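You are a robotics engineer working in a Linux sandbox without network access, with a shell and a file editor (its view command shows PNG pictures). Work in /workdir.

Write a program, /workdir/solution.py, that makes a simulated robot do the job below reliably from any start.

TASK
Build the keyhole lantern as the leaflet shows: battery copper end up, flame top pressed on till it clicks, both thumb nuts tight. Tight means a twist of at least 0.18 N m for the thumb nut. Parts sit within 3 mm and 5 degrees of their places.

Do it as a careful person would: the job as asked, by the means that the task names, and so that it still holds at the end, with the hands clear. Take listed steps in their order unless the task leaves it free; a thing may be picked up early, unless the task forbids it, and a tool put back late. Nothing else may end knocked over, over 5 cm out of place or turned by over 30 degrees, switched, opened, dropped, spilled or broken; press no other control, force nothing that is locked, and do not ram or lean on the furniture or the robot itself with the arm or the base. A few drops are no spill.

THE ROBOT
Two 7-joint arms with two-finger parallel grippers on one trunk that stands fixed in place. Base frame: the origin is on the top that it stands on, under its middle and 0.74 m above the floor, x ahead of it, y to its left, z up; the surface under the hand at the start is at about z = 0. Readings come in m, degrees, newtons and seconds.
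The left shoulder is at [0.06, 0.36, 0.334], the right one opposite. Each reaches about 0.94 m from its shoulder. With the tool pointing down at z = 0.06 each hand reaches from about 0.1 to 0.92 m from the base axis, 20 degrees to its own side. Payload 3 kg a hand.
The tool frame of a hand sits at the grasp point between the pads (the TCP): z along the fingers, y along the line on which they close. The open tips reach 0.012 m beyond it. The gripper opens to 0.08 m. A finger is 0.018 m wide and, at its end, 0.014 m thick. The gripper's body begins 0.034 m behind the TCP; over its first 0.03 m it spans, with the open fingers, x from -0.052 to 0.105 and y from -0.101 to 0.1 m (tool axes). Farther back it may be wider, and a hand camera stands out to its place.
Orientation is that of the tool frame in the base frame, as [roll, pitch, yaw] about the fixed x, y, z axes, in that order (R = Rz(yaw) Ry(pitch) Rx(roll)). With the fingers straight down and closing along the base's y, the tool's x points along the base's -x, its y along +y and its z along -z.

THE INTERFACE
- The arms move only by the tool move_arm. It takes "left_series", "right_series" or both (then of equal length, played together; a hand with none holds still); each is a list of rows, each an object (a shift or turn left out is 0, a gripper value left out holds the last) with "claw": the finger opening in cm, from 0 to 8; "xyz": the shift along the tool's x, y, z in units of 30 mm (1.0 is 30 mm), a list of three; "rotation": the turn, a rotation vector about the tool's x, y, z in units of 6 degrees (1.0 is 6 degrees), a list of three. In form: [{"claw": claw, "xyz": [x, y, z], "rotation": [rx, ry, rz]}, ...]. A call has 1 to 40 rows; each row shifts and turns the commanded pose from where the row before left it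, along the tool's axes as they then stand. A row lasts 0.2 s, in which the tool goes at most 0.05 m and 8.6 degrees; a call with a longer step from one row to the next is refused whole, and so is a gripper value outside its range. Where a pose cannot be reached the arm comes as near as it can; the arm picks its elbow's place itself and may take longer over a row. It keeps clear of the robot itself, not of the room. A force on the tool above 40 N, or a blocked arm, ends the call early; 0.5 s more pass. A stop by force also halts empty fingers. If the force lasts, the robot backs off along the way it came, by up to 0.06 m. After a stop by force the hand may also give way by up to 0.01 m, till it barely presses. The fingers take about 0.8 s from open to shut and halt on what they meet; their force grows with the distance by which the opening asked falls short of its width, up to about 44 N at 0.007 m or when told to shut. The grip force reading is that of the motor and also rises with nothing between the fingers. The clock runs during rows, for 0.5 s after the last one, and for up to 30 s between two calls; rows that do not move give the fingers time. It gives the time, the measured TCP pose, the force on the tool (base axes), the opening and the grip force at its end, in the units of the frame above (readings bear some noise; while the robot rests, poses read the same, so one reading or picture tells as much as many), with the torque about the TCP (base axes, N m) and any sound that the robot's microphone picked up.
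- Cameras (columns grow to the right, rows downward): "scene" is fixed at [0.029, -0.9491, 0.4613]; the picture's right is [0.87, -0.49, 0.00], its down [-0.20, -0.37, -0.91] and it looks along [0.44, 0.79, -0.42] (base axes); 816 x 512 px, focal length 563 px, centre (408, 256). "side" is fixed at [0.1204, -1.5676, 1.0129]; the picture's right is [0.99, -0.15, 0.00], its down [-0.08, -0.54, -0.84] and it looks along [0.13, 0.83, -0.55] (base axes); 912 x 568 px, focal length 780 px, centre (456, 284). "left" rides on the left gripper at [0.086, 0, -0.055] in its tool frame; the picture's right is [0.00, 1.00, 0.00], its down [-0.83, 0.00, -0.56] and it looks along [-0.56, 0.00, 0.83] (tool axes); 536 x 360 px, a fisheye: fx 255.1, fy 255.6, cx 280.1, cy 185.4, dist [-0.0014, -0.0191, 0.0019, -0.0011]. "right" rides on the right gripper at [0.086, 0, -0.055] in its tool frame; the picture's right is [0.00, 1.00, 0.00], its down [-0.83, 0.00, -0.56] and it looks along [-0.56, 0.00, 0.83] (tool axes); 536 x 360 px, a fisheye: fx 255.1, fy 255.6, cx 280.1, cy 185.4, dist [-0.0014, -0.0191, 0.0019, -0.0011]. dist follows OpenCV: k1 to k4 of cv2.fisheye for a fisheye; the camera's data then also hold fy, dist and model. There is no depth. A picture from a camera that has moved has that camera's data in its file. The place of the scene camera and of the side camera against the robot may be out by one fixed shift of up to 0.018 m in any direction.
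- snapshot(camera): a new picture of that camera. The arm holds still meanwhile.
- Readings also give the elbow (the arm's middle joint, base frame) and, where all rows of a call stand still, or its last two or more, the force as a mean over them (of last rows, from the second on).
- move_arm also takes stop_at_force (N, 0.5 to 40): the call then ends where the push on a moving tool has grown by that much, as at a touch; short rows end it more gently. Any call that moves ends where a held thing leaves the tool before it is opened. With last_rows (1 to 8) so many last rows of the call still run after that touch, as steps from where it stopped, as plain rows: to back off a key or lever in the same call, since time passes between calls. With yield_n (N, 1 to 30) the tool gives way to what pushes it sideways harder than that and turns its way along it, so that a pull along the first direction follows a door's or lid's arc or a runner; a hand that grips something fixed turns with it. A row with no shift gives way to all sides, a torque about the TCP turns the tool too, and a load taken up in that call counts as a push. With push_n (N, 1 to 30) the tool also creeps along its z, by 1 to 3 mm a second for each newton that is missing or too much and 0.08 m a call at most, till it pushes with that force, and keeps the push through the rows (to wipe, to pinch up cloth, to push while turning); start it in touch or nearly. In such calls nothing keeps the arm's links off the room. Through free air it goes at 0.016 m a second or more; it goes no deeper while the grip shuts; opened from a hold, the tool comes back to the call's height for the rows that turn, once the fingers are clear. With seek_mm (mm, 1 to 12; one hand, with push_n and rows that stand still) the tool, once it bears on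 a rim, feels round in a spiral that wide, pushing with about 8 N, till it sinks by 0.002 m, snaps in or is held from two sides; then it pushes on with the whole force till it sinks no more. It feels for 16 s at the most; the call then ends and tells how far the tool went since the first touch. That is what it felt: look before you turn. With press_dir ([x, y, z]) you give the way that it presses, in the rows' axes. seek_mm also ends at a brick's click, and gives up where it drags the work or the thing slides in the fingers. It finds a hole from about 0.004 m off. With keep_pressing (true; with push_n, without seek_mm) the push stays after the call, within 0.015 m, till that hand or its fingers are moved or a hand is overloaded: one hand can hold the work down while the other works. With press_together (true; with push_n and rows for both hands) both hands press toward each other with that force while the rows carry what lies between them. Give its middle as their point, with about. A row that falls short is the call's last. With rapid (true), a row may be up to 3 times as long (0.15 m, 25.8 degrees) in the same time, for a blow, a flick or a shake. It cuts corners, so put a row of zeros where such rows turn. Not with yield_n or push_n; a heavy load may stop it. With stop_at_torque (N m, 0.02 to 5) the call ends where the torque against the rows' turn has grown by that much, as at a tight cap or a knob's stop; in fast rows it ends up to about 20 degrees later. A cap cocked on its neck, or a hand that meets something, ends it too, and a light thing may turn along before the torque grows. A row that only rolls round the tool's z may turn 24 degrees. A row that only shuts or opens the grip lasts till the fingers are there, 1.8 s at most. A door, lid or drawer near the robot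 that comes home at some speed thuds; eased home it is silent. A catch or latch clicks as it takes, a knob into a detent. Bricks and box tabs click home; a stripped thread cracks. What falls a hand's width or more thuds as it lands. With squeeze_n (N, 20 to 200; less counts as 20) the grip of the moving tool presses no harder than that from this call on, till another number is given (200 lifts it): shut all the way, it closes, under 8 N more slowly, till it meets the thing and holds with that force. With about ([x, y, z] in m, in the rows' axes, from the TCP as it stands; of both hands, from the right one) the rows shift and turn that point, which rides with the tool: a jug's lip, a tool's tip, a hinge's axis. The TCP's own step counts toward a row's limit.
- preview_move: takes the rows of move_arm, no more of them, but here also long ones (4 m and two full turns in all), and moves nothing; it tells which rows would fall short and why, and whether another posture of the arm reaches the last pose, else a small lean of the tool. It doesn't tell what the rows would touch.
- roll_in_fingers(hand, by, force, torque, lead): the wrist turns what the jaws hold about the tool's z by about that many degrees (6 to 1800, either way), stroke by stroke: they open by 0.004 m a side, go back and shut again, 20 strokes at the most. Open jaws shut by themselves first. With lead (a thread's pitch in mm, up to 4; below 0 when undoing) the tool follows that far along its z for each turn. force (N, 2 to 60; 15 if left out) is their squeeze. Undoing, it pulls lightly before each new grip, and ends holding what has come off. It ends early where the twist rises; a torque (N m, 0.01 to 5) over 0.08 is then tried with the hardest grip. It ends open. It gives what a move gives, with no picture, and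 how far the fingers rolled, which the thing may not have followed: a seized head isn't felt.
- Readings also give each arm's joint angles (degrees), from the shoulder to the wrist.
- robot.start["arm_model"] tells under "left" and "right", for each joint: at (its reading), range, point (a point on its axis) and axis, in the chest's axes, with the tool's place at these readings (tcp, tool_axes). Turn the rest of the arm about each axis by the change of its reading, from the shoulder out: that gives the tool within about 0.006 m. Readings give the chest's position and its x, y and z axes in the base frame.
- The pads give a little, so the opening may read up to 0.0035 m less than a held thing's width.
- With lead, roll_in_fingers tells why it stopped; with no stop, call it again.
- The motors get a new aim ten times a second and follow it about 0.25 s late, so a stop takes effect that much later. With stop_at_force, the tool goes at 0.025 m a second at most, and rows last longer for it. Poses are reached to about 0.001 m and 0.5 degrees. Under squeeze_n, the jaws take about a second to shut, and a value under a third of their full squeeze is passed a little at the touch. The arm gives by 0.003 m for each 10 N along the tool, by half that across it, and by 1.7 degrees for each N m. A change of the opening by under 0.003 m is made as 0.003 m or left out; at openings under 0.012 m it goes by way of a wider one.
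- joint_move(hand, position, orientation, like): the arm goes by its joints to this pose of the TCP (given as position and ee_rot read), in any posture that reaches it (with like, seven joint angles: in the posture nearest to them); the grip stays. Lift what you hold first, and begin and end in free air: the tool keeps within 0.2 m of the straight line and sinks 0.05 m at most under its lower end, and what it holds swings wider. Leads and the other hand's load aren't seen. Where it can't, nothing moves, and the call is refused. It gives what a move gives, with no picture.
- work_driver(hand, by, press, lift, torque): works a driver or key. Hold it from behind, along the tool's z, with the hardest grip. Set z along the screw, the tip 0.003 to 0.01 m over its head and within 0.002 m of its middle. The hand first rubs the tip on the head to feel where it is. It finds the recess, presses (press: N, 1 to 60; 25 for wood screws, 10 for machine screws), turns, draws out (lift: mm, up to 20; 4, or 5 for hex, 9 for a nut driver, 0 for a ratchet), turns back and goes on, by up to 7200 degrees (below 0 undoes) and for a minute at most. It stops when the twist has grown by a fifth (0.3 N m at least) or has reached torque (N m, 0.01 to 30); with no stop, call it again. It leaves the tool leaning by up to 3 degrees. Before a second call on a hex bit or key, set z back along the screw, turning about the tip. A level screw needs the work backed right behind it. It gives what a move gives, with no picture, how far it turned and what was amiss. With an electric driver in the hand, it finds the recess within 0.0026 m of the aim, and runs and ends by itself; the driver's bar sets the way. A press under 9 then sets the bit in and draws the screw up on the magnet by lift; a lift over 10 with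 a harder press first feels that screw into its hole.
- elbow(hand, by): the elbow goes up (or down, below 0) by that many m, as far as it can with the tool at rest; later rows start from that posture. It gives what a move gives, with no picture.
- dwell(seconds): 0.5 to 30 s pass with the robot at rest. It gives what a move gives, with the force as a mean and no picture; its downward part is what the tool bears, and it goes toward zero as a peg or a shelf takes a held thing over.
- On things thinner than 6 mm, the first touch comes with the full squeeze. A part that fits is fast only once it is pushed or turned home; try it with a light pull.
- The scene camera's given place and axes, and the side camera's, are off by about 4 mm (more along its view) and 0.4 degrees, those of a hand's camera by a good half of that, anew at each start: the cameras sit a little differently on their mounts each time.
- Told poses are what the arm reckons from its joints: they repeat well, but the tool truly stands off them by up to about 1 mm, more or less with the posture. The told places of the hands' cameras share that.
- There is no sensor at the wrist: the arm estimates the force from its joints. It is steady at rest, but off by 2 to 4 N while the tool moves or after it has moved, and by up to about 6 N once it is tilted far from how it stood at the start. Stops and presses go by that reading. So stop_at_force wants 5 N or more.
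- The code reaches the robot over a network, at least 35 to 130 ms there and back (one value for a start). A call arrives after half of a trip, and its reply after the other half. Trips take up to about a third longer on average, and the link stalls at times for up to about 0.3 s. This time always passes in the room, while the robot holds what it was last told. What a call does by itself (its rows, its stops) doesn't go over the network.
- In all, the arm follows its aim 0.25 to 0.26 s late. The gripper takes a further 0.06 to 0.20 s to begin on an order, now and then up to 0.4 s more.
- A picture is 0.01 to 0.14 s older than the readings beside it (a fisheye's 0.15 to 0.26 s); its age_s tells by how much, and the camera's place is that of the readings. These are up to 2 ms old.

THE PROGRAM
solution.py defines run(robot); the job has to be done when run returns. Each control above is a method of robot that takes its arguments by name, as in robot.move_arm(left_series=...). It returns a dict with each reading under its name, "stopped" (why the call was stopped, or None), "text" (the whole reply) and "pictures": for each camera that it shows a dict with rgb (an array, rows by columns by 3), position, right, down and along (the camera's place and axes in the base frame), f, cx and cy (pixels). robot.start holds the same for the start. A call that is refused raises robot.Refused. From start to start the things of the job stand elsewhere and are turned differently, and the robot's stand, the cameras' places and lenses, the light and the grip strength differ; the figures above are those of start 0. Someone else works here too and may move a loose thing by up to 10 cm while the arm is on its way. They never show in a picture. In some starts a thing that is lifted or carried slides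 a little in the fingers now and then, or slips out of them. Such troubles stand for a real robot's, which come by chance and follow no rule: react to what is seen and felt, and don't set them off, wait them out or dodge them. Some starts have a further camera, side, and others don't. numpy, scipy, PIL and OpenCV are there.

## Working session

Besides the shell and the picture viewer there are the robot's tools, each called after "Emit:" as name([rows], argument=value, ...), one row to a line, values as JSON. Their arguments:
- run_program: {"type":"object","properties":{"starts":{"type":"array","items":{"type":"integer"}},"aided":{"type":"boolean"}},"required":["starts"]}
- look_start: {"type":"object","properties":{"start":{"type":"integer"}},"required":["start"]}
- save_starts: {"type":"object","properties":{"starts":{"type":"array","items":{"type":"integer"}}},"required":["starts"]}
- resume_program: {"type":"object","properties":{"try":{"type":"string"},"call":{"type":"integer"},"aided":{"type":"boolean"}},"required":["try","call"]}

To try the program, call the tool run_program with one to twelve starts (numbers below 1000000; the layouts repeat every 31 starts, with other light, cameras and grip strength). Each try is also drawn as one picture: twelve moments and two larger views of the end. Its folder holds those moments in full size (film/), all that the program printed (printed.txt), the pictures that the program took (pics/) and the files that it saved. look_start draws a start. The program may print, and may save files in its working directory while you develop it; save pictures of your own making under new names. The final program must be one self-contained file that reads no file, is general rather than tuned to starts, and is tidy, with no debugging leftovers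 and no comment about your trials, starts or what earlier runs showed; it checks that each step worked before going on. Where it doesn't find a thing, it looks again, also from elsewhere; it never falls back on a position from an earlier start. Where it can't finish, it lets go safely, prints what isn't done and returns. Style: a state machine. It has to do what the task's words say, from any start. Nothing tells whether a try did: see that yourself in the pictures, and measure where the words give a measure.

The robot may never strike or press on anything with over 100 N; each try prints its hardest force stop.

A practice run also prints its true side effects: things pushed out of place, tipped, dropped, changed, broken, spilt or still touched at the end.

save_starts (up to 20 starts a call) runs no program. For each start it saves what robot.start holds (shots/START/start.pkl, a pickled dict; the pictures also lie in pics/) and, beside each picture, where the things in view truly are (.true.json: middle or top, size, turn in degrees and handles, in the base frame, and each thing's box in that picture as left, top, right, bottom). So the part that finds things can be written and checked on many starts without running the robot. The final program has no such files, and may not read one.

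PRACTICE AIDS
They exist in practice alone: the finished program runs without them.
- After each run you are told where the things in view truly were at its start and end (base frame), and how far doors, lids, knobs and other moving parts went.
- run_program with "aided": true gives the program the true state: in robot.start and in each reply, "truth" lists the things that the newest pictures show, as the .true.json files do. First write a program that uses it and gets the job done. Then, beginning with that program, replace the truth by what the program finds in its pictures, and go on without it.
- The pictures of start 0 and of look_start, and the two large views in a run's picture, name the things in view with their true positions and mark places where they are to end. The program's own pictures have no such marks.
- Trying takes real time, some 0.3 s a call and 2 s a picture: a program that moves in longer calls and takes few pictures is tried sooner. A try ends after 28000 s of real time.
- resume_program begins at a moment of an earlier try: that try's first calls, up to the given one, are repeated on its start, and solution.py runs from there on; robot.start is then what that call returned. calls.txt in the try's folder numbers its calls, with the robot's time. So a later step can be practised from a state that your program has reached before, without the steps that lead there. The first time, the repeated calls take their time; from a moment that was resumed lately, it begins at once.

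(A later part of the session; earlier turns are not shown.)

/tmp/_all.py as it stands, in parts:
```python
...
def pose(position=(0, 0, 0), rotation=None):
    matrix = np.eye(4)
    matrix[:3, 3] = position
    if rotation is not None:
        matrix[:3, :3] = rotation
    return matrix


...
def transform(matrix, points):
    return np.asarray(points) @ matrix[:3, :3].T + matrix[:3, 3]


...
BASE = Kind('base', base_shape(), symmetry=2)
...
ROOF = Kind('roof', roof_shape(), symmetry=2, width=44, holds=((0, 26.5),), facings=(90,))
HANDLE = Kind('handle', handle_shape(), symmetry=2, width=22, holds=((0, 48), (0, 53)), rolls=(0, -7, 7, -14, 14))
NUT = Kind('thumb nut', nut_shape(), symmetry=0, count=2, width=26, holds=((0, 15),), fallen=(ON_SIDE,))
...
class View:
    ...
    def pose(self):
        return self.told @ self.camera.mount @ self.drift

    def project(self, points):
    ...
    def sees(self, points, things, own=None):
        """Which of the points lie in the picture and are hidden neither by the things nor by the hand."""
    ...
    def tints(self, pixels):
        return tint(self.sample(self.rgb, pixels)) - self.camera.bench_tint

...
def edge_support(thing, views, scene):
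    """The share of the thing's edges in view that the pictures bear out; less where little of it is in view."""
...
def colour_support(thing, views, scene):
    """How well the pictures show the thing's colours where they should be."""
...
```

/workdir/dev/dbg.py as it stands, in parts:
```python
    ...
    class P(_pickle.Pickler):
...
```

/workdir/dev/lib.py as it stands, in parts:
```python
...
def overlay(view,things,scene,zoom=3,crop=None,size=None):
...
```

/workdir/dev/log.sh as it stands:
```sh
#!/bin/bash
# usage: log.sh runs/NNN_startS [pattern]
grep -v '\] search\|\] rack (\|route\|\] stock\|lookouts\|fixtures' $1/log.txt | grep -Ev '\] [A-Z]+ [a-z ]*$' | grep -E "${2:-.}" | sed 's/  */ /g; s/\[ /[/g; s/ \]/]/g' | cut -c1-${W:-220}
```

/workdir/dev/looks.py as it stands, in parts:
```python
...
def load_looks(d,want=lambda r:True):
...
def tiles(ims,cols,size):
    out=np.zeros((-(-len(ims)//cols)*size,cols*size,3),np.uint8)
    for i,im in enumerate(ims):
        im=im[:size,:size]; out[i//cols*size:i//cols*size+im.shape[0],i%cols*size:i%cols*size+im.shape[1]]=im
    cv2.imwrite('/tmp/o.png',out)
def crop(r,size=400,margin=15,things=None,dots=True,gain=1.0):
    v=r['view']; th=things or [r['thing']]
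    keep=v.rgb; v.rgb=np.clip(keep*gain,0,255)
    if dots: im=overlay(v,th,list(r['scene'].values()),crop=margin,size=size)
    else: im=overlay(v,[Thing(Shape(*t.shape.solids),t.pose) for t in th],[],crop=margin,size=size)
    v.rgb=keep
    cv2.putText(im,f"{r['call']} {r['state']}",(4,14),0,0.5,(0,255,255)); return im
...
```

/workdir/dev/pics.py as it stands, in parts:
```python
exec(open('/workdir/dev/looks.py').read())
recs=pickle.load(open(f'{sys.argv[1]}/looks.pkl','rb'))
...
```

Emit:
run_program(starts=[0,1,5,6,9,11,12,17])

```text
start 0: the program ran to its end; ended at 1199 s after 791 calls; force stops 0; side effects: none; picture: runs/036_start0/film.png
truly, at the start (base frame, m): grooved post middle [0.291, 0.251, 0.084], turned -77.0 degrees; lantern panel middle [0.299, 0.111, 0.072], turned -77.0 degrees; grooved post middle [0.369, 0.269, 0.084], turned -77.0 degrees; lantern panel middle [0.34, 0.12, 0.072], turned -77.0 degrees; grooved post middle [0.304, 0.193, 0.084], turned -77.0 degrees; lantern panel middle [0.381, 0.129, 0.072], turned -77.0 degrees; grooved post middle [0.382, 0.211, 0.084], turned -77.0 degrees; lantern panel middle [0.422, 0.139, 0.072], turned -77.0 degrees; candle dish middle [0.185, -0.334, 0.008], turned 38.0 degrees; candle body middle [0.404, -0.491, 0.021], turned 165.0 degrees; battery middle [0.25, -0.306, 0.025], turned -126.0 degrees; amber tube middle [0.498, -0.497, 0.049], turned -173.0 degrees; lantern roof middle [0.45, -0.313, 0.015], turned -115.0 degrees; lantern handle middle [0.416, -0.04, 0.027], turned -77.0 degrees; flame top middle [0.179, -0.09, 0.02], turned 36.0 degrees; thumb nut middle [0.477, -0.043, 0.009], turned -126.0 degrees
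truly, at the end (base frame, m): grooved post middle [0.269, -0.14, 0.08], turned 15.0 degrees; lantern panel middle [0.291, -0.038, 0.086], turned 14.0 degrees; grooved post middle [0.36, -0.117, 0.08], turned 104.0 degrees; lantern panel middle [0.349, -0.071, 0.086], turned -75.0 degrees; grooved post middle [0.246, -0.049, 0.08], turned -76.0 degrees; lantern panel middle [0.315, -0.129, 0.086], turned -166.0 degrees; grooved post middle [0.336, -0.026, 0.08], turned -166.0 degrees; lantern panel middle [0.257, -0.094, 0.086], turned -76.0 degrees; candle dish middle [0.303, -0.083, 0.026], turned 64.0 degrees; candle body middle [0.303, -0.084, 0.043], turned -149.0 degrees; battery middle [0.303, -0.084, 0.051], turned -51.0 degrees; amber tube middle [0.303, -0.082, 0.077], turned -172.0 degrees; lantern roof middle [0.303, -0.083, 0.166], turned -76.0 degrees; lantern handle middle [0.303, -0.083, 0.191], turned -76.0 degrees; flame top middle [0.303, -0.084, 0.084], turned -69.0 degrees; thumb nut middle [0.283, -0.008, 0.18], turned -110.0 degrees
The lantern is built.

start 1: the program ran to its end; ended at 1696 s after 1100 calls; force stops 0; side effects: none; picture: runs/036_start1/film.png
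truly, at the start (base frame, m): grooved post middle [0.444, 0.402, 0.084], turned -102.0 degrees; lantern panel middle [0.391, 0.272, 0.072], turned -102.0 degrees; grooved post middle [0.522, 0.385, 0.084], turned -102.0 degrees; lantern panel middle [0.432, 0.263, 0.072], turned -102.0 degrees; grooved post middle [0.431, 0.344, 0.084], turned -102.0 degrees; lantern panel middle [0.473, 0.254, 0.072], turned -102.0 degrees; grooved post middle [0.509, 0.327, 0.084], turned -102.0 degrees; lantern panel middle [0.514, 0.245, 0.072], turned -102.0 degrees; candle dish middle [0.146, 0.088, 0.008], turned -22.0 degrees; candle body middle [0.247, -0.312, 0.021], turned -162.0 degrees; battery middle [0.079, -0.095, 0.025], turned 30.0 degrees; amber tube middle [0.258, -0.129, 0.049], turned 125.0 degrees; lantern roof middle [0.392, -0.169, 0.015], turned -95.0 degrees; lantern handle middle [0.477, 0.08, 0.027], turned -108.0 degrees; flame top middle [0.184, -0.102, 0.02], turned 56.0 degrees; thumb nut middle [0.079, -0.048, 0.009], turned 159.0 degrees
truly, at the end (base frame, m): grooved post middle [0.365, 0.114, 0.08], turned 170.0 degrees; lantern panel middle [0.357, 0.068, 0.086], turned -100.0 degrees; grooved post middle [0.255, 0.039, 0.08], turned -11.0 degrees; lantern panel middle [0.264, 0.084, 0.086], turned -101.0 degrees; grooved post middle [0.348, 0.022, 0.08], turned 80.0 degrees; lantern panel middle [0.318, 0.122, 0.086], turned -10.0 degrees; grooved post middle [0.272, 0.131, 0.08], turned -100.0 degrees; lantern panel middle [0.301, 0.03, 0.086], turned 170.0 degrees; candle dish middle [0.311, 0.076, 0.026], turned 122.0 degrees; battery middle [0.311, 0.076, 0.051], turned 172.0 degrees; amber tube middle [0.311, 0.076, 0.077], turned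 -170.0 degrees; lantern roof middle [0.31, 0.076, 0.167], turned -100.0 degrees; lantern handle middle [0.311, 0.076, 0.191], turned -100.0 degrees; flame top middle [0.311, 0.076, 0.084], turned 165.0 degrees; thumb nut middle [0.095, -0.132, 0.013], turned 166.0 degrees; thumb nut middle [0.296, 0.0, 0.181], turned -117.0 degrees
grasp: stopped in row 9 (left hand): the held thing left the tool; the commanded pose is now the measured one
grasp: stopped in row 5 (left hand): the held thing left the tool; the commanded pose is now the measured one
grasp: the fingers did not close on the thumb nut
grasp: the fingers did not close on the thumb nut
grasp: the fingers did not close on the thumb nut
grasp: the fingers did not close on the thumb nut
grasp: the fingers did not close on the thumb nut
grasp: the fingers did not close on the thumb nut
Not done: thumb nut 1, thumb nut 2

start 5: the program ran to its end; ended at 1254 s after 789 calls; force stops 0; side effects: none; picture: runs/036_start5/film.png
truly, at the start (base frame, m): grooved post middle [0.361, 0.365, 0.084], turned -96.0 degrees; lantern panel middle [0.323, 0.23, 0.072], turned -96.0 degrees; grooved post middle [0.441, 0.357, 0.084], turned -96.0 degrees; lantern panel middle [0.365, 0.225, 0.072], turned -96.0 degrees; grooved post middle [0.355, 0.306, 0.084], turned -96.0 degrees; lantern panel middle [0.407, 0.221, 0.072], turned -96.0 degrees; grooved post middle [0.434, 0.297, 0.084], turned -96.0 degrees; lantern panel middle [0.448, 0.216, 0.072], turned -96.0 degrees; candle dish middle [0.055, -0.126, 0.008], turned 129.0 degrees; candle body middle [0.453, -0.363, 0.021], turned 73.0 degrees; battery middle [0.185, -0.141, 0.025], turned -59.0 degrees; amber tube middle [0.201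, -0.438, 0.049], turned 146.0 degrees; lantern roof middle [0.417, -0.213, 0.015], turned -83.0 degrees; lantern handle middle [0.433, 0.031, 0.027], turned -95.0 degrees; flame top middle [0.293, -0.311, 0.02], turned 95.0 degrees; thumb nut middle [0.276, -0.154, 0.009], turned 36.0 degrees
truly, at the end (base frame, m): grooved post middle [0.247, 0.041, 0.08], turned -88.0 degrees; lantern panel middle [0.343, -0.003, 0.086], turned -87.0 degrees; grooved post middle [0.341, 0.044, 0.08], turned -178.0 degrees; lantern panel middle [0.293, 0.042, 0.086], turned 2.0 degrees; grooved post middle [0.251, -0.053, 0.08], turned 2.0 degrees; lantern panel middle [0.248, -0.006, 0.086], turned -87.0 degrees; grooved post middle [0.345, -0.05, 0.08], turned 92.0 degrees; lantern panel middle [0.298, -0.051, 0.086], turned -178.0 degrees; candle body middle [0.296, -0.005, 0.043], turned 137.0 degrees; battery middle [0.297, -0.006, 0.051], turned -131.0 degrees; amber tube middle [0.296, -0.004, 0.077], turned 58.0 degrees; lantern roof middle [0.296, -0.004, 0.166], turned -88.0 degrees; lantern handle middle [0.296, -0.004, 0.191], turned -88.0 degrees; flame top middle [0.296, -0.005, 0.084], turned 142.0 degrees; thumb nut middle [0.292, 0.073, 0.18], turned 132.0 degrees; thumb nut middle [0.299, -0.083, 0.18], turned 36.0 degrees
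The lantern is built.

start 6: the program ran to its end; ended at 1397 s after 940 calls; force stops 0; side effects: none; picture: runs/036_start6/film.png
truly, at the start (base frame, m): grooved post middle [0.392, 0.371, 0.084], turned -95.0 degrees; lantern panel middle [0.357, 0.234, 0.072], turned -95.0 degrees; grooved post middle [0.471, 0.364, 0.084], turned -95.0 degrees; lantern panel middle [0.398, 0.231, 0.072], turned -95.0 degrees; grooved post middle [0.386, 0.311, 0.084], turned -95.0 degrees; lantern panel middle [0.44, 0.227, 0.072], turned -95.0 degrees; grooved post middle [0.466, 0.304, 0.084], turned -95.0 degrees; lantern panel middle [0.482, 0.223, 0.072], turned -95.0 degrees; candle dish middle [0.161, 0.069, 0.008], turned 37.0 degrees; candle body middle [0.147, -0.244, 0.021], turned 149.0 degrees; battery middle [0.336, -0.227, 0.025], turned 105.0 degrees; amber tube middle [0.135, -0.02, 0.049], turned -90.0 degrees; lantern roof middle [0.462, -0.413, 0.015], turned 37.0 degrees; lantern handle middle [0.452, -0.042, 0.027], turned 96.0 degrees; flame top middle [0.208, -0.203, 0.02], turned -1.0 degrees; thumb nut middle [0.293, -0.333, 0.009], turned -82.0 degrees
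truly, at the end (base frame, m): grooved post middle [0.361, -0.043, 0.08], turned 91.0 degrees; lantern panel middle [0.361, 0.005, 0.086], turned -90.0 degrees; grooved post middle [0.267, -0.043, 0.08], turned 0.0 degrees; lantern panel middle [0.313, 0.052, 0.086], turned 1.0 degrees; grooved post middle [0.361, 0.052, 0.08], turned -179.0 degrees; lantern panel middle [0.267, 0.004, 0.086], turned -90.0 degrees; grooved post middle [0.266, 0.051, 0.08], turned -89.0 degrees; lantern panel middle [0.314, -0.043, 0.086], turned -179.0 degrees; candle dish middle [0.314, 0.003, 0.026], turned 124.0 degrees; candle body middle [0.314, 0.003, 0.043], turned 30.0 degrees; amber tube middle [0.314, 0.003, 0.077], turned -29.0 degrees; lantern roof middle [0.313, 0.004, 0.167], turned 90.0 degrees; lantern handle middle [0.313, 0.004, 0.191], turned 91.0 degrees; flame top middle [0.314, 0.003, 0.084], turned 0.0 degrees; thumb nut middle [0.276, 0.066, 0.173], turned -38.0 degrees; thumb nut middle [0.315, -0.074, 0.181], turned -27.0 degrees
screw: the thumb nut 2 has left its rod
choose: no way found to bring the thumb nut 2
choose: no way found to bring the thumb nut 2
choose: no way found to bring the thumb nut 2
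choose: no way found to bring the thumb nut 2
choose: no way found to bring the thumb nut 2
choose: no way found to bring the thumb nut 2
choose: no way found to bring the thumb nut 2
Not done: thumb nut 1, thumb nut 2

start 9: the program ran to its end; ended at 1211 s after 735 calls; force stops 0; side effects: none; picture: runs/036_start9/film.png
truly, at the start (base frame, m): grooved post middle [0.432, 0.535, 0.084], turned -94.0 degrees; lantern panel middle [0.4, 0.398, 0.072], turned -94.0 degrees; grooved post middle [0.512, 0.53, 0.084], turned -94.0 degrees; lantern panel middle [0.442, 0.395, 0.072], turned -94.0 degrees; grooved post middle [0.428, 0.475, 0.084], turned -94.0 degrees; lantern panel middle [0.483, 0.392, 0.072], turned -94.0 degrees; grooved post middle [0.508, 0.47, 0.084], turned -94.0 degrees; lantern panel middle [0.525, 0.39, 0.072], turned -94.0 degrees; candle dish middle [0.099, 0.15, 0.008], turned 56.0 degrees; candle body middle [0.252, -0.272, 0.021], turned -149.0 degrees; battery middle [0.219, 0.038, 0.025], turned 91.0 degrees; amber tube middle [0.095, -0.003, 0.049], turned -106.0 degrees; lantern roof middle [0.427, -0.117, 0.015], turned -93.0 degrees; lantern handle middle [0.497, 0.16, 0.027], turned -94.0 degrees; flame top middle [0.29, -0.101, 0.02], turned 106.0 degrees; thumb nut middle [0.279, 0.025, 0.009], turned -137.0 degrees
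truly, at the end (base frame, m): grooved post middle [0.275, 0.109, 0.08], turned -6.0 degrees; lantern panel middle [0.373, 0.146, 0.086], turned 85.0 degrees; grooved post middle [0.378, 0.193, 0.08], turned 174.0 degrees; lantern panel middle [0.331, 0.198, 0.086], turned 174.0 degrees; grooved post middle [0.369, 0.099, 0.08], turned 84.0 degrees; lantern panel middle [0.279, 0.155, 0.086], turned 84.0 degrees; grooved post middle [0.284, 0.203, 0.08], turned -96.0 degrees; lantern panel middle [0.322, 0.104, 0.086], turned -6.0 degrees; candle dish middle [0.326, 0.151, 0.026], turned 170.0 degrees; candle body middle [0.326, 0.151, 0.043], turned -170.0 degrees; battery middle [0.326, 0.152, 0.051], turned -4.0 degrees; amber tube middle [0.326, 0.15, 0.077], turned 173.0 degrees; lantern roof middle [0.326, 0.151, 0.166], turned 84.0 degrees; lantern handle middle [0.326, 0.15, 0.191], turned 84.0 degrees; flame top middle [0.326, 0.151, 0.084], turned 161.0 degrees; thumb nut middle [0.335, 0.229, 0.18], turned 143.0 degrees
The lantern is built.

start 11: the program ran to its end; ended at 1257 s after 778 calls; force stops 0; side effects: none; picture: runs/036_start11/film.png
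truly, at the start (base frame, m): grooved post middle [0.461, 0.362, 0.084], turned -102.0 degrees; lantern panel middle [0.41, 0.23, 0.072], turned -102.0 degrees; grooved post middle [0.539, 0.345, 0.084], turned -102.0 degrees; lantern panel middle [0.451, 0.222, 0.072], turned -102.0 degrees; grooved post middle [0.449, 0.303, 0.084], turned -102.0 degrees; lantern panel middle [0.492, 0.213, 0.072], turned -102.0 degrees; grooved post middle [0.527, 0.286, 0.084], turned -102.0 degrees; lantern panel middle [0.533, 0.204, 0.072], turned -102.0 degrees; candle dish middle [0.185, 0.135, 0.008], turned 32.0 degrees; candle body middle [0.467, -0.379, 0.021], turned 120.0 degrees; battery middle [0.12, -0.112, 0.025], turned -43.0 degrees; amber tube middle [0.186, -0.022, 0.049], turned 147.0 degrees; lantern roof middle [0.396, -0.192, 0.015], turned -93.0 degrees; lantern handle middle [0.489, 0.021, 0.027], turned -92.0 degrees; flame top middle [0.243, -0.36, 0.02], turned 24.0 degrees; thumb nut middle [0.381, -0.348, 0.009], turned -9.0 degrees
truly, at the end (base frame, m): grooved post middle [0.39, 0.078, 0.08], turned 172.0 degrees; lantern panel middle [0.384, 0.031, 0.086], turned -98.0 degrees; grooved post middle [0.297, 0.09, 0.08], turned -98.0 degrees; lantern panel middle [0.291, 0.044, 0.086], turned -98.0 degrees; grooved post middle [0.378, -0.015, 0.08], turned 83.0 degrees; lantern panel middle [0.344, 0.084, 0.086], turned -8.0 degrees; grooved post middle [0.284, -0.003, 0.08], turned -8.0 degrees; lantern panel middle [0.331, -0.009, 0.086], turned 172.0 degrees; candle body middle [0.338, 0.039, 0.043], turned 142.0 degrees; amber tube middle [0.338, 0.038, 0.077], turned 63.0 degrees; lantern roof middle [0.337, 0.037, 0.166], turned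 -98.0 degrees; lantern handle middle [0.337, 0.037, 0.191], turned -97.0 degrees; flame top middle [0.338, 0.039, 0.084], turned -14.0 degrees; thumb nut middle [0.327, -0.04, 0.18], turned -122.0 degrees; thumb nut middle [0.348, 0.115, 0.18], turned -13.0 degrees
approach: the dish is not where it was
The lantern is built.

start 12: the program ran to its end; ended at 599 s after 304 calls; force stops 0; side effects: none; picture: runs/036_start12/film.png
truly, at the start (base frame, m): grooved post middle [0.361, 0.399, 0.084], turned -93.0 degrees; lantern panel middle [0.33, 0.262, 0.072], turned -93.0 degrees; grooved post middle [0.441, 0.395, 0.084], turned -93.0 degrees; lantern panel middle [0.372, 0.259, 0.072], turned -93.0 degrees; grooved post middle [0.358, 0.339, 0.084], turned -93.0 degrees; lantern panel middle [0.414, 0.257, 0.072], turned -93.0 degrees; grooved post middle [0.438, 0.335, 0.084], turned -93.0 degrees; lantern panel middle [0.456, 0.255, 0.072], turned -93.0 degrees; candle dish middle [0.013, -0.111, 0.008], turned -141.0 degrees; candle body middle [0.117, -0.105, 0.021], turned -25.0 degrees; battery middle [0.129, -0.044, 0.025], turned -49.0 degrees; amber tube middle [0.273, -0.154, 0.049], turned -27.0 degrees; lantern roof middle [0.418, -0.158, 0.015], turned -83.0 degrees; lantern handle middle [0.444, 0.088, 0.027], turned -85.0 degrees; flame top middle [0.498, -0.304, 0.02], turned -113.0 degrees; thumb nut middle [0.074, -0.225, 0.009], turned 154.0 degrees
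truly, at the end (base frame, m): grooved post middle [0.361, 0.399, 0.084], turned -93.0 degrees; lantern panel middle [0.33, 0.262, 0.072], turned -93.0 degrees; grooved post middle [0.441, 0.395, 0.084], turned -93.0 degrees; lantern panel middle [0.372, 0.259, 0.072], turned -93.0 degrees; grooved post middle [0.358, 0.339, 0.084], turned -93.0 degrees; lantern panel middle [0.414, 0.257, 0.072], turned -93.0 degrees; grooved post middle [0.438, 0.335, 0.084], turned -93.0 degrees; lantern panel middle [0.456, 0.255, 0.072], turned -93.0 degrees; candle dish middle [0.013, -0.111, 0.008], turned -141.0 degrees; candle body middle [0.117, -0.105, 0.021], turned -25.0 degrees; battery middle [0.129, -0.044, 0.025], turned -49.0 degrees; amber tube middle [0.273, -0.154, 0.049], turned -27.0 degrees; lantern roof middle [0.418, -0.158, 0.015], turned -83.0 degrees; lantern handle middle [0.444, 0.088, 0.027], turned -85.0 degrees; flame top middle [0.498, -0.304, 0.02], turned -113.0 degrees; thumb nut middle [0.074, -0.225, 0.009], turned 154.0 degrees
approach: no free way for the arm
approach: no free way for the arm
approach: no free way for the arm
approach: no free way for the arm
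approach: no free way for the arm
approach: no free way for the arm
approach: no free way for the arm
approach: no free way for the arm
Not done: dish, candle body, battery, flame top, amber tube, post 1, post 2, post 3, post 4, panel 1, panel 2, panel 3, panel 4, roof, handle, thumb nut 1, thumb nut 2

start 17: the program ran to its end; ended at 1323 s after 878 calls; force stops 0; side effects: none; picture: runs/036_start17/film.png
truly, at the start (base frame, m): grooved post middle [0.331, 0.358, 0.084], turned -82.0 degrees; lantern panel middle [0.327, 0.217, 0.072], turned -82.0 degrees; grooved post middle [0.41, 0.369, 0.084], turned -82.0 degrees; lantern panel middle [0.368, 0.223, 0.072], turned -82.0 degrees; grooved post middle [0.339, 0.298, 0.084], turned -82.0 degrees; lantern panel middle [0.41, 0.228, 0.072], turned -82.0 degrees; grooved post middle [0.418, 0.309, 0.084], turned -82.0 degrees; lantern panel middle [0.452, 0.234, 0.072], turned -82.0 degrees; candle dish middle [0.465, -0.349, 0.008], turned -77.0 degrees; candle body middle [0.188, -0.035, 0.021], turned 76.0 degrees; battery middle [0.184, -0.39, 0.007], turned -106.0 degrees; amber tube middle [0.276, -0.205, 0.049], turned 139.0 degrees; lantern roof middle [0.463, -0.173, 0.015], turned -84.0 degrees; lantern handle middle [0.462, 0.066, 0.027], turned -75.0 degrees; flame top middle [0.338, -0.42, 0.02], turned -63.0 degrees; thumb nut middle [0.177, 0.052, 0.009], turned -35.0 degrees
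truly, at the end (base frame, m): grooved post middle [0.267, -0.018, 0.08], turned 6.0 degrees; grooved post middle [0.351, 0.086, 0.08], turned -174.0 degrees; lantern panel middle [0.305, 0.08, 0.086], turned 6.0 degrees; grooved post middle [0.258, 0.076, 0.08], turned -84.0 degrees; lantern panel middle [0.262, 0.029, 0.086], turned -85.0 degrees; grooved post middle [0.361, -0.008, 0.08], turned 96.0 degrees; lantern panel middle [0.314, -0.013, 0.086], turned -174.0 degrees; candle dish middle [0.309, 0.034, 0.026], turned 49.0 degrees; candle body middle [0.309, 0.034, 0.043], turned -53.0 degrees; battery middle [0.309, 0.034, 0.051], turned -28.0 degrees; amber tube middle [0.309, 0.034, 0.077], turned -140.0 degrees; lantern roof middle [0.309, 0.034, 0.167], turned -84.0 degrees; lantern handle middle [0.31, 0.034, 0.191], turned -84.0 degrees; flame top middle [0.309, 0.034, 0.084], turned -102.0 degrees; thumb nut middle [0.177, 0.052, 0.009], turned -35.0 degrees; thumb nut middle [0.072, -0.062, 0.009], turned -82.0 degrees
approach: the thumb nut is not where it was
approach: the thumb nut is not where it was
approach: the thumb nut is not where it was
approach: the thumb nut is not where it was
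approach: the thumb nut is not where it was
approach: the thumb nut is not where it was
approach: the thumb nut is not where it was
approach: the thumb nut is not where it was
Not done: thumb nut 1, thumb nut 2
```

```bash
cd /workdir
W=170 bash dev/log.sh runs/036_start1 | awk '/plan thumb/{f=1} f' | grep -v 'merits\|mounts' | cut -c1-200 | head -70
```

```text
[585 883s] plan thumb nut 1 left (109.0,-224.6,15.8) yaw 75.0 lean 172.5 11.0
[592 904s] preview: left hand would fall short: row 7, 8, 9, 10 (row 7: the arm would meet the robot's body; short by 0.026 m and 0.0 degrees; no clear posture reaches th
[592 904s] barred
[592 904s] plan thumb nut left (109.0,-224.6,17.3) yaw 75.0 lean 157.5 2.8
[597 915s] located [0.73 -0.07 -0.31 -0. 0. -0.] 0.86 
[601 919s] located [-0.72 -0.02 0.65 0. 0. -0.] 0.78 
[603 921s] width 0.0246 23.6 [-2.4 -0.8 0.4]
[603 921s] gripped [-0.35 -0.08 0.2 0.04 -0.1 0.1] 
[604 924s] place (340.3,-200.2,17.6) yaw -30.0 lean 157.6 0.2
[610 933s] held 0.73 0.72 [-0. 0.19 0.]
[610 933s] sighted 
[614 937s] held 0.72 0.72 [0. 0.2 -0.]
[614 937s] sighted 
[616 940s] inserted 0 0.2 0.0 [0.06 0.15 -0.26 -0.14 0. -0.09] 
[620 944s] checked [0.12 0.33 -0.69 -0.04 0.09 -0.] 0.76 
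[621 946s] plan thumb nut 1 right (339.7,-200.2,15.4) yaw -15.0 lean 172.6 0.9
[630 965s] located [0.12 -0.24 -0.25 -0. 0. -0.] 0.86 
[634 969s] located [-0.57 0.03 0.9 -0. 0. 0.] 0.79 
[636 971s] width 0.0252 24.1 [0.3 0.1 -1.2]
[636 971s] gripped [-0.46 0.46 -0.46 0.01 -0. -0.] 
[637 974s] place (296.2,-0.4,191.1) yaw -100.3 lean 172.5 0.3
[642 979s] held 0.7 0.62 [0. -0.02 0.]
[642 979s] sighted 
[642 979s] drift [0.36 -0.59 -0.18] [-0.12 -0. 0.03] []
[646 983s] held 0.73 0.65 [0.01 0.03 0.]
[646 983s] sighted 
[646 983s] drift [0.4 -0.6 -0.37] [-0.12 -0. 0.02] []
[648 987s] set on [-0.8 0.08 -5.5 -0.04 -0.04 -0.05] [-0.3 -0.2 2.5] 
[696 1085s] drift [-0.08 -0.32 -0.06] [-0.08 0.02 0.01] []
[696 1085s] checked [0.07 0.51 0.2 -0.04 0.03 -0.] 0.61 
[697 1087s] plan thumb nut left (79.1,-48.4,17.7) yaw -60.0 lean 150.0 25.0
[707 1111s] located [1.44 -0.11 -0.43 0. 0. -0.] 0.81 
[711 1115s] located [-0.72 0.04 0.48 -0. 0. 0.] 0.66 
[713 1117s] width 0.025 23.7 [-1.3 -2.6 1.9]
[713 1117s] gripped [0.76 -0.19 0.17 0.15 0.2 0.09] 
[714 1120s] stopped: stopped in row 9 (left hand): the held thing left the tool; the commanded pose is now the measured one
[714 1120s] said: move_arm heard: thud
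[714 1120s] TROUBLE stopped in row 9 (left hand): the held thing left the tool; the commanded pose is now the measured one
[751 1168s] plan thumb nut left (111.1,-105.9,16.6) yaw 165.0 lean 165.0 1.8
[762 1192s] located [0.57 0.3 -0.13 -0. 0. -0.] 0.71 
[766 1196s] located [0.35 0.25 -0.42 0. 0. -0.] 0.73 
[768 1198s] width 0.0246 23.4 [-1.7 -0.5 2.4]
[768 1198s] gripped [0.25 -0.77 0.38 0.07 0. 0.1] 
[769 1200s] stopped: stopped in row 5 (left hand): the held thing left the tool; the commanded pose is now the measured one
[769 1200s] TROUBLE stopped in row 5 (left hand): the held thing left the tool; the commanded pose is now the measured one
[806 1250s] plan thumb nut left (115.8,-123.0,17.0) yaw 165.0 lean 165.0 1.4
[817 1274s] leaning 0.36 0.39 (116.9,-124.0,0.1) yaw -15.0 lean 4.0
[817 1274s] located [1.4 0.45 -0.03 -0. 0. -0.] 0.36 
[821 1279s] leaning 0.3 0.32 (117.9,-123.1,-0.1) yaw -15.0 lean 2.0
[821 1279s] located [0.13 -0.07 0.05 -0. -0. 0.] 0.3 
[823 1281s] width 0.0169 23.6 [-1.2 -1. 0.1]
[860 1328s] leaning 0.5 0.44 (113.8,-123.7,-0.4) yaw -15.0 lean 6.2
[860 1328s] plan thumb nut left (110.5,-124.9,17.0) yaw 165.0 lean 165.0 1.5
[871 1354s] leaning 0.41 0.4 (111.9,-124.9,0.2) yaw -15.0 lean 1.8
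[871 1354s] located [1.23 0.35 -0.02 0. 0. 0.] 0.41 
[875 1358s] leaning 0.34 0.36 (112.8,-125.1,0.4) yaw -15.0 lean 4.1
[875 1358s] located [0.3 -0.05 0.04 0. -0. 0.] 0.34 
[877 1361s] width 0.0169 24.3 [-2.5 -1.8 1.3]
[914 1409s] leaning 0.1 0.1 (113.4,-121.9,-0.0) yaw -15.0 lean 5.6
[914 1409s] plan thumb nut left (96.7,-123.6,17.0) yaw 165.0 lean 165.0 1.6
[925 1434s] leaning 0.36 0.38 (97.0,-123.8,0.1) yaw -15.0 lean 4.1
[925 1434s] located [1.07 -0.1 0.01 0. -0. 0.] 0.36 
[929 1439s] leaning 0.3 0.32 (98.4,-124.1,0.0) yaw -15.0 lean 4.0
[929 1439s] located [0.62 0.06 0.03 0. 0. -0.] 0.3 
[931 1441s] width 0.0169 23.7 [-2.1 -2.4 0.9]
[968 1488s] leaning 0.52 0.54 (94.7,-126.2,0.9) yaw -15.1 lean 5.7
[968 1488s] plan thumb nut left (95.5,-127.1,17.0) yaw 165.0 lean 165.0 1.7
[979 1514s] leaning 0.31 0.36 (95.7,-126.6,0.1) yaw -15.0 lean 6.2
[979 1514s] located [1.09 0.45 0. -0. 0. 0.] 0.31 
[983 1518s] leaning 0.28 0.32 (97.4,-127.0,0.4) yaw -15.0 lean 4.1
```

View /workdir/runs/036_start0/film.png

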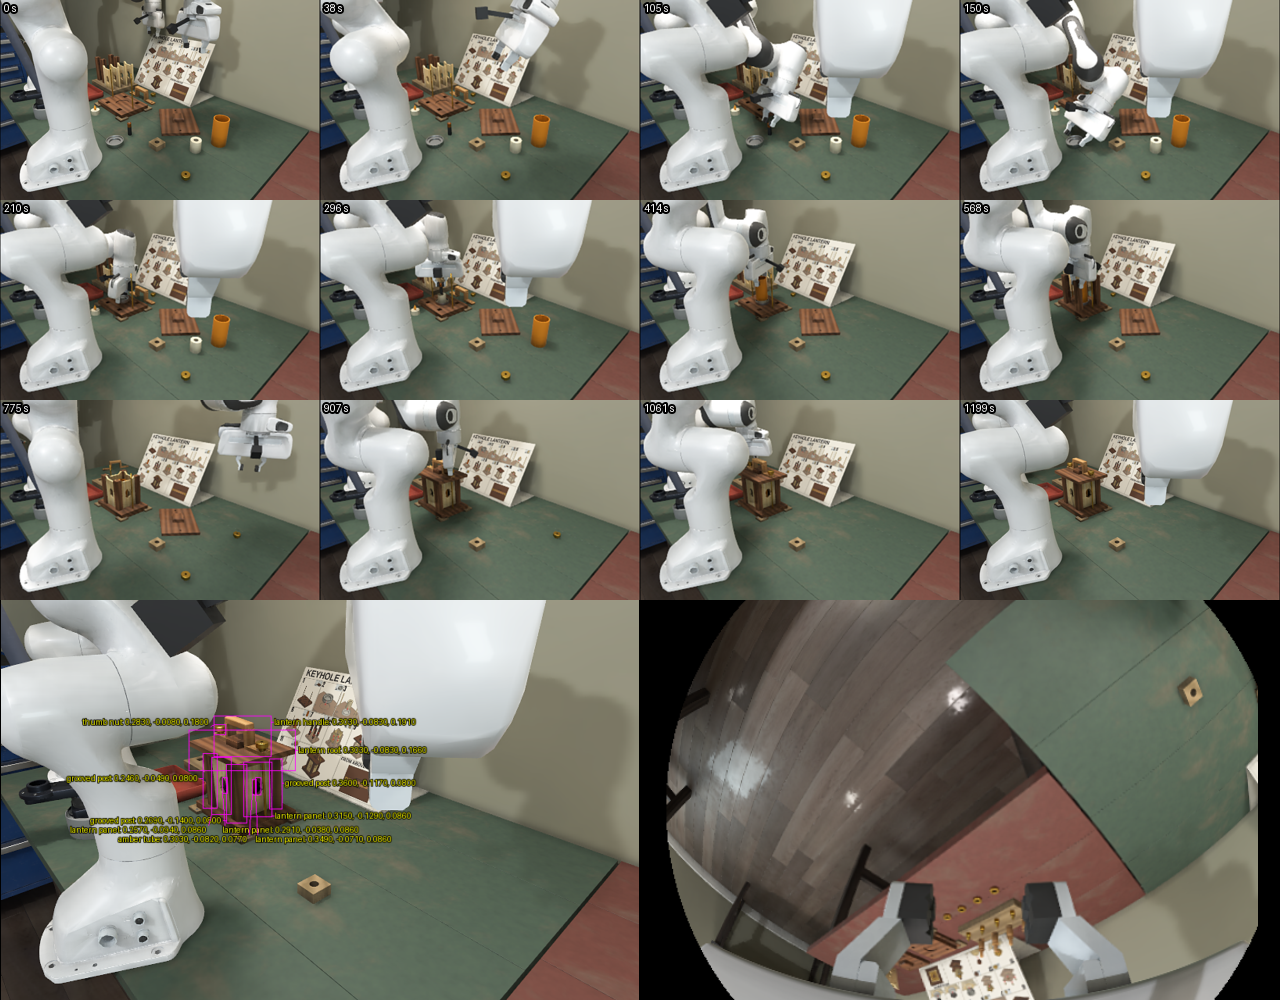

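```bash
cd /workdir && W=170 bash dev/log.sh runs/036_start6 | awk '/plan thumb nut 2/{f=1} f' | grep -v 'merits\|mounts' | cut -c1-200 | head -22; echo; W=170 bash dev/log.sh runs/036_start17 | awk '/plan thumb/{f=1} f' | grep -v 'mounts' | cut -c1-200 | head -12; grep 'search thumb' runs/036_start17/log.txt | head -8; echo;  grep -v 'search\|rack (' runs/036_start12/log.txt | cut -c1-1200 | head -24; grep -c 'left the tool' runs/0*/log.txt | grep -v ':0'
```

```text
[648 954s] plan thumb nut 2 left (379.7,-380.2,15.6) yaw 45.0 lean 172.5 1.3
[657 971s] located [1.83 -0.66 -0.1 0. 0. -0.] 0.88 
[661 975s] located [-0.58 0.06 0.82 0. 0. 0.] 0.81 
[663 978s] width 0.0251 27.8 [0.5 0.7 0.2]
[663 978s] gripped [0.01 0.31 0.44 0.1 -0.2 0.1] 
[664 980s] place (312.8,82.0,191.0) yaw 90.4 lean 172.7 0.4
[670 987s] held 0.64 0.72 [0. -0.32 0.]
[670 987s] sighted 
[670 987s] drift [-0.04 0.01 -1.2] [-0.03 -0.05 -0.02] []
[674 991s] held 0.83 0.75 [0. -0.02 0.]
[674 991s] sighted 
[674 991s] drift [-0.01 0.08 -1.35] [-0.07 -0.02 -0.] []
[676 995s] set on [-1.05 0.34 -6.69 -0.07 0.04 0.05] [-2.5 -0.5 6.5] 
[680 1005s] TROUBLE the thumb nut 2 has left its rod
[716 1052s] TROUBLE no way found to bring the thumb nut 2
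[754 1109s] TROUBLE no way found to bring the thumb nut 2
[791 1162s] leaning 0.48 0.53 (246.1,94.2,12.9) yaw 0.6 lean 96.3
[791 1162s] TROUBLE no way found to bring the thumb nut 2
[827 1216s] leaning 0.47 0.5 (246.0,99.1,12.9) yaw 1.8 lean 92.5
[827 1216s] TROUBLE no way found to bring the thumb nut 2
[865 1274s] leaning 0.5 0.51 (247.3,88.8,12.8) yaw -173.8 lean 89.8
[865 1274s] TROUBLE no way found to bring the thumb nut 2

[552 829s] plan thumb nut 1 right (178.0,51.9,15.8) yaw 180.0 lean 172.5 5.8
[557 838s] leaning 0.2 0.24 (177.0,52.7,-0.1) yaw -0.0 lean 4.6
[557 838s] located [0.44 0.79 -0.15 0. 0. -0.] 0.2 
[597 894s] merits [('rack', 0.88), ('tray', 0.8), ('block', 0.88), ('thumb nut', 0.75), ('thumb nut', 0.74)]
[597 894s] plan thumb nut 1 right (177.5,51.5,15.4) yaw 180.0 lean 172.5 6.1
[602 906s] leaning 0.16 0.19 (178.7,52.3,-0.8) yaw -0.1 lean 2.2
[602 906s] located [1.37 1.34 -0.15 -0. 0. -0.] 0.16 
[642 961s] merits [('rack', 0.89), ('tray', 0.81), ('block', 0.88), ('thumb nut', 0.75), ('thumb nut', 0.74)]
[642 961s] plan thumb nut 1 right (177.6,51.8,15.4) yaw 180.0 lean 172.5 5.8
[647 973s] leaning 0.14 0.17 (178.5,52.3,-0.9) yaw -0.1 lean 2.2
[647 973s] located [1.07 1.03 -0.06 -0. 0. -0.] 0.14 
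[687 1028s] merits [('rack', 0.88), ('tray', 0.81), ('block', 0.87), ('thumb nut', 0.75), ('thumb nut', 0.72)]
[42 57s] search thumb nut 0.0 None
[42 57s] search thumb nut 0.74 (178.0,51.9,-0.2) yaw -0.0 lean 0.0
[42 57s] search thumb nut 0.0 None
[42 57s] search thumb nut 0.73 (72.7,-62.6,-0.2) yaw -0.0 lean 0.0

[0 0s] WITHDRAW 
[2 4s] SURVEY 
[2 4s]    route [1.1]
[4 8s] lookouts [ True  True  True  True  True]
[5 9s]    route [1.2]
[8 11s]    route [1.2]
[11 14s]    route [3.2 5.9 4.  3.9 1.7]
[16 21s]    route [1.1]
[19 24s]    route [1.]
[22 28s]    route [9000001.3 9000001.7 9000001.7 9000002.        8.3       1.7]
[24 35s] lookouts [ True  True  True  True  True]
[25 36s]    route [1.3]
[28 39s]    route [1.2]
[31 42s]    route [3.2 6.  4.1 3.9 1.7]
[36 50s]    route [1.1]
[39 53s]    route [1.]
[42 56s] fixtures (521.4,64.5,0.3) yaw 2.0 lean 0.2 0.7801875012508117 (301.3,58.0,-0.1) yaw 92.0 lean 0.0 0.7519367281527358
[42 56s] merits []
[42 56s] stock [('base', '(301.3,58.0,-0.1) yaw 92.0 lean 0.0'), ('panel', '(371.7,259.4,8.0) yaw -93.1 lean 0.0'), ('panel', '(329.8,261.8,8.0) yaw -93.2 lean 0.0'), ('panel', '(413.6,257.0,8.0) yaw -93.0 lean 0.0'), ('rack', '(395.5,313.1,-0.0) yaw -93.1 lean 0.0'), ('post', '(357.1,339.2,12.0) yaw -92.9 lean 0.0'), ('panel', '(455.6,254.7,7.9) yaw -93.0 lean 0.0'), ('post', '(360.2,399.0,12.0) yaw -93.4 lean 0.0'), ('post', '(436.7,334.7,12.0) yaw -93.1 lean 0.0'), ('post', '(440.1,394.8,12.0) yaw -94.0 lean 0.0'), ('roof', '(416.7,-158.4,-0.4) yaw 96.6 lean 0.0'), ('tray', '(227.3,296.9,0.1) yaw 92.0 lean 0.0'), ('handle', '(443.2,87.6,-0.0) yaw 94.6 lean 0.0'), ('amber tube', '(272.0,-154.1,0.2) yaw 0.0 lean 0.0'), ('dish', '(12.5,-110.7,-0.0) yaw -0.0 lean 0.0'), ('block', '(230.6,-267.0,0.2) yaw 2.4 lean 0.0'), ('candle body',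 '(116.4,-105.6,0.2) yaw 0.0 lean 0.0'), ('flame top', '(496.9,-304.4,-0.1) yaw 0.0 lean 0.0'), ('thumb nut', '(267.9,-314.4,0.0) yaw -0.0 lean 0.0'), ('thumb nut', '(73.3,-225.5,-0.1) yaw -0.0 lean 0.0'), ('battery', '(128.1,-43.8,0.3) yaw 0.0 lean 0.0')]
[42 56s] mounts [array([-0.89,  0.6 , -1.38, -0.31,  0.02, -0.02]), array([ 0.67, -1.65,  2.7 , -0.19, -0.05,  0.02])]
[42 56s] CHOOSE 
[42 56s] plan dish right (12.5,-110.7,19.9) yaw 30.0 lean 127.5 42.2
[42 56s] APPROACH dish
[42 56s]    route [9000001.1 9000001.5 9000001.5 9000001.9 9000001.6 9000002.  9000002.4 9000002.8]
runs/018_start6/log.txt:2
runs/019_start6/log.txt:2
runs/023_start6/log.txt:2
runs/031_start3/log.txt:2
runs/031_start7/log.txt:2
runs/036_start1/log.txt:4
```

```bash
cd /workdir && for s in 0 1 5 6 9 11; do grep -h 'set on\|tight ' runs/036_start$s/log.txt | sed 's/  */ /g' | sed "s/^/$s /"; done
```

```text
0 [628 885s] set on [-0.44 -0.3 -5.58 -0.2 0.05 -0.02] [-0.6 0.8 -2. ] 
0 [704 1016s] set on [-0.51 0.16 -5.47 -0.06 0.05 0.03] [-1.4 1.2 -3.4] 
0 [761 1143s] tight 0 
0 [784 1189s] tight 0 
1 [648 987s] set on [-0.8 0.08 -5.5 -0.04 -0.04 -0.05] [-0.3 -0.2 2.5] 
5 [600 892s] set on [ 0.53 -0.38 -6.21 0.18 -0.1 0.18] [-3.5 -0.1 2.9] 
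5 [701 1062s] set on [-0.51 -0.1 -6.85 0.16 -0.07 -0.12] [-1.9 2.4 5.4] 
5 [755 1187s] tight 0 
5 [782 1243s] tight 0 
6 [568 818s] set on [-0.45 -0.43 -4.99 -0.05 -0.04 0.13] [0.3 0.8 1.5] 
6 [676 995s] set on [-1.05 0.34 -6.69 -0.07 0.04 0.05] [-2.5 -0.5 6.5] 
9 [541 834s] set on [ 0.57 0.29 -6.33 0.08 -0.02 -0.14] [-0.1 2.1 1.8] 
9 [649 1020s] set on [ 0.78 -0.34 -5.67 0.11 0.11 0.16] [-3.8 3.3 0.7] 
9 [702 1145s] tight 0 
9 [728 1200s] tight 0 
11 [616 926s] set on [-0.55 0.21 -5.33 0.08 -0.03 0.18] [-0.2 1.7 1.2] 
11 [690 1067s] set on [-1.13 -0.16 -5.55 -0.12 -0.03 0.04] [-2.6 -0.3 0.5] 
11 [746 1194s] tight 0 
11 [771 1246s] tight 0 
```

```bash
cd /workdir && cat > /tmp/b.py <<'E'
exec(open('/workdir/dev/looks.py').read())
recs,cams=load_looks('runs/036_start6',lambda r:r['call'] in(670,674))
ims=[]
for r in recs:
    v=r['view']; v.drift=r['drift']; sc=list(r['scene'].values())
    v.rgb=np.clip(v.rgb*1.3,0,255)
    im=overlay(v,[t for t in sc if t.kind in (NUT,BASE,HANDLE,ROOF)],sc,zoom=3)
    c=v.project(r['thing'].pose[:3,3])*3; x,y=int(c[0]),int(c[1]); ims.append(im[max(y-270,0):y+270,x-270:x+270])
recs,cams=load_looks('runs/036_start17',lambda r:r['call'] in(557,))
for r in recs:
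    ims.append(np.clip(r['view'].rgb[...,::-1]*1.0,0,255).astype(np.uint8)); ims.append(crop(r,540,40,gain=2))
    v=r['view']; sc=list(r['scene'].values()); print(edge_support(r['thing'],[v],sc),colour_support(r['thing'],[v],sc))
    local,names=NUT.shape.paint; P=transform(r['thing'].pose,local); P=P[v.sees(P,sc,own=r['thing'])]; print(np.percentile(v.tints(v.project(P)),[10,50,90],axis=0))
tiles(ims,2,540)
E
python3 /tmp/b.py
```

```text
0.7141880009429415 0.18097880482673645
[[ 0.17960696 -1.53866343 -1.63174043]
 [ 0.49894071 -1.27665877 -0.83143401]
 [ 0.52234774 -0.56564808 -0.73849664]]
```

View /tmp/o.png

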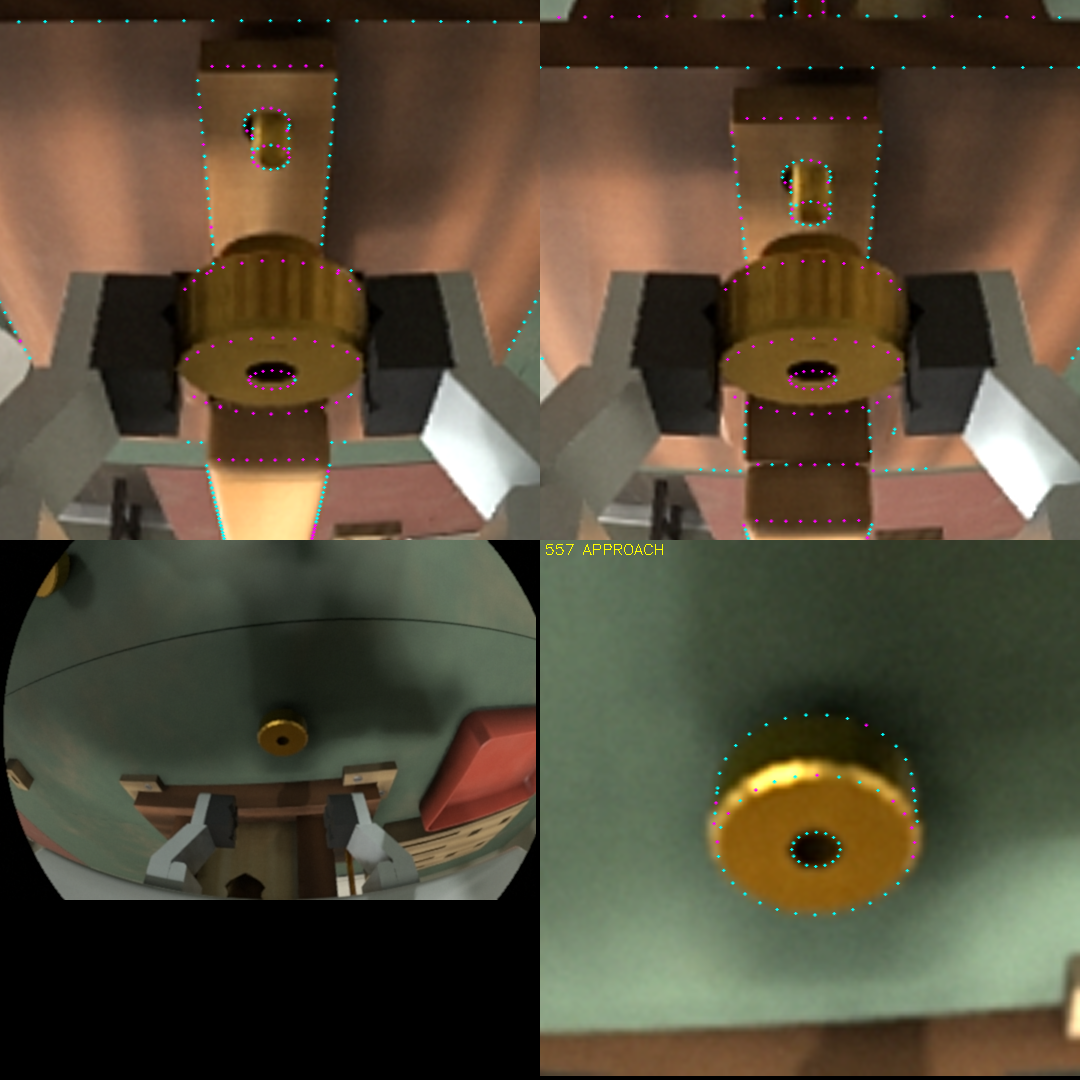

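```bash
cd /workdir && ls runs/036_start6 runs/036_start6/film; awk '$2>985 && $2<1010' runs/036_start6/calls.txt | cut -c1-300; grep -A8 '^\[676' runs/036_start6/log.txt | cut -c1-250 | head; for r in 029_start3 029_start7 030_start3 031_start3 031_start7 032_start7; do echo $r; grep -h 'error\|set on\|left its' runs/$r/log.txt | sed 's/  */ /g' | cut -c1-170|head -12; done
```

```text
runs/036_start6:
calls.txt
film
film.png
log.txt
looks.pkl
pics
printed.txt
solution.py
states.pkl

runs/036_start6/film:
00_0s.png
01_38s.png
02_103s.png
03_148s.png
04_216s.png
05_339s.png
06_467s.png
07_713s.png
08_835s.png
09_977s.png
10_1205s.png
11_1397s.png
666 985.2 s joint_move
667 985.3 s preview_move
668 986.3 s move_arm
669 987.4 s dwell
670 987.5 s snapshot
671 989.1 s move_arm
672 990.3 s move_arm
673 991.4 s dwell
674 991.5 s snapshot
675 993.2 s move_arm
676 995.2 s move_arm
677 997.5 s move_arm
678 999.4 s move_arm
679 1003.0 s move_arm
680 1005.2 s move_arm
681 1006.4 s move_arm
682 1009.0 s move_arm
[676 995s]    set on [-1.05  0.34 -6.69 -0.07  0.04  0.05] [-2.5 -0.5  6.5] 
[678 999s] SCREW thumb nut
[680 1005s] TROUBLE the thumb nut 2 has left its rod
[680 1005s] RECOVER thumb nut
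[682 1009s] SURVEY 
[682 1009s] lookouts [ True  True  True  True  True]
[683 1010s]    route [1.3]
[686 1014s]    route [0.8]
[689 1017s]    route [1.1]
029_start3
[98 134s] error 1.7
[235 343s] error -1.7
029_start7
[71 109s] error 1.7
030_start3
031_start3
[98 136s] error 3.2
[102 140s] set on [-0.07 -0.57 -7.11 -0.25 -0.13 -0.08] [-1. 1.2 5.2] TRUE-est [-1. -0.6 0.5] yaw -93.5 tilt 1 z [0.179, 0.196]
[110 155s] error 0
[114 159s] set on [-0.66 -0.39 -6.04 0.06 -0.09 0.23] [-0.2 1.4 0.6] TRUE-est [-0.1 -1.2 0.4] yaw -94.2 tilt 0 z [0.178, 0.195]
[122 174s] error -1.7
[126 178s] set on [ -1.82 0.79 -11.49 0.08 -0.09 -0.29] [-1.4 0.9 1.2] TRUE-est [-0.3 -1.3 3. ] yaw -134.7 tilt 1 z [0.186, 0.204]
[134 193s] error 0
[138 198s] set on [ -1.53 1.38 -14.56 0.13 0.49 -0.15] [-0.1 1.7 1.6] TRUE-est [-0.4 -1.3 1.3] yaw -135.1 tilt 1 z [0.186, 0.203]
[146 213s] error 0
[150 217s] set on [ -1.94 -0.3 -15.02 0.19 -0.06 -0.23] [-0.8 1.6 0.2] TRUE-est [-1.4 -2.1 1.6] yaw -134.7 tilt 2 z [0.187, 0.205]
[158 232s] error 0
[162 236s] set on [ -1.27 -1.51 -10.02 -0.4 -0.11 0.37] [ 1.8 -1.6 9.2] TRUE-est [-1. -2. 1.3] yaw -135.2 tilt 3 z [0.183, 0.202]
031_start7
[71 109s] error 3.2
[75 113s] set on [-0.17 0.37 -7.13 -0.1 -0.19 0.27] [-0.5 1.5 3. ] TRUE-est [-0.1 -0.1 0. ] yaw -14.8 tilt 0 z [0.179, 0.196]
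[83 128s] error 0
[87 132s] set on [ 0.14 0.05 -6.39 0.09 -0.09 0.16] [-0.6 0. 1.7] TRUE-est [ 0.6 -0.6 0.4] yaw -15.9 tilt 0 z [0.178, 0.196]
[95 147s] error -1.7
[99 151s] set on [ -0.47 0.68 -13.4 -0.32 -0.26 -0.05] [ 2.5 -0.9 2. ] TRUE-est [-0.2 -1.2 -0.3] yaw -61.2 tilt 2 z [0.185, 0.203]
[107 167s] error 0
[111 171s] set on [ 0.34 -0.24 -11.56 0.05 -0.07 -0.38] [-1.5 3.5 17.9] TRUE-est [ 0.4 -1.5 0.6] yaw -62.4 tilt 2 z [0.185, 0.204]
[119 186s] error 0
[123 190s] set on [ 0.78 -0.77 -13.62 -0.03 0.23 0.14] [ 0.6 -1.5 1.3] TRUE-est [-0.4 -1.1 0.1] yaw -67.0 tilt 3 z [0.185, 0.204]
[131 205s] error 0
[135 208s] set on [ -0.04 0.28 -12.59 0.2 -0.06 -0.16] [-0.7 1.2 0.9] TRUE-est [-0.4 -1.2 0.1] yaw -73.3 tilt 2 z [0.184, 0.203]
032_start7
```

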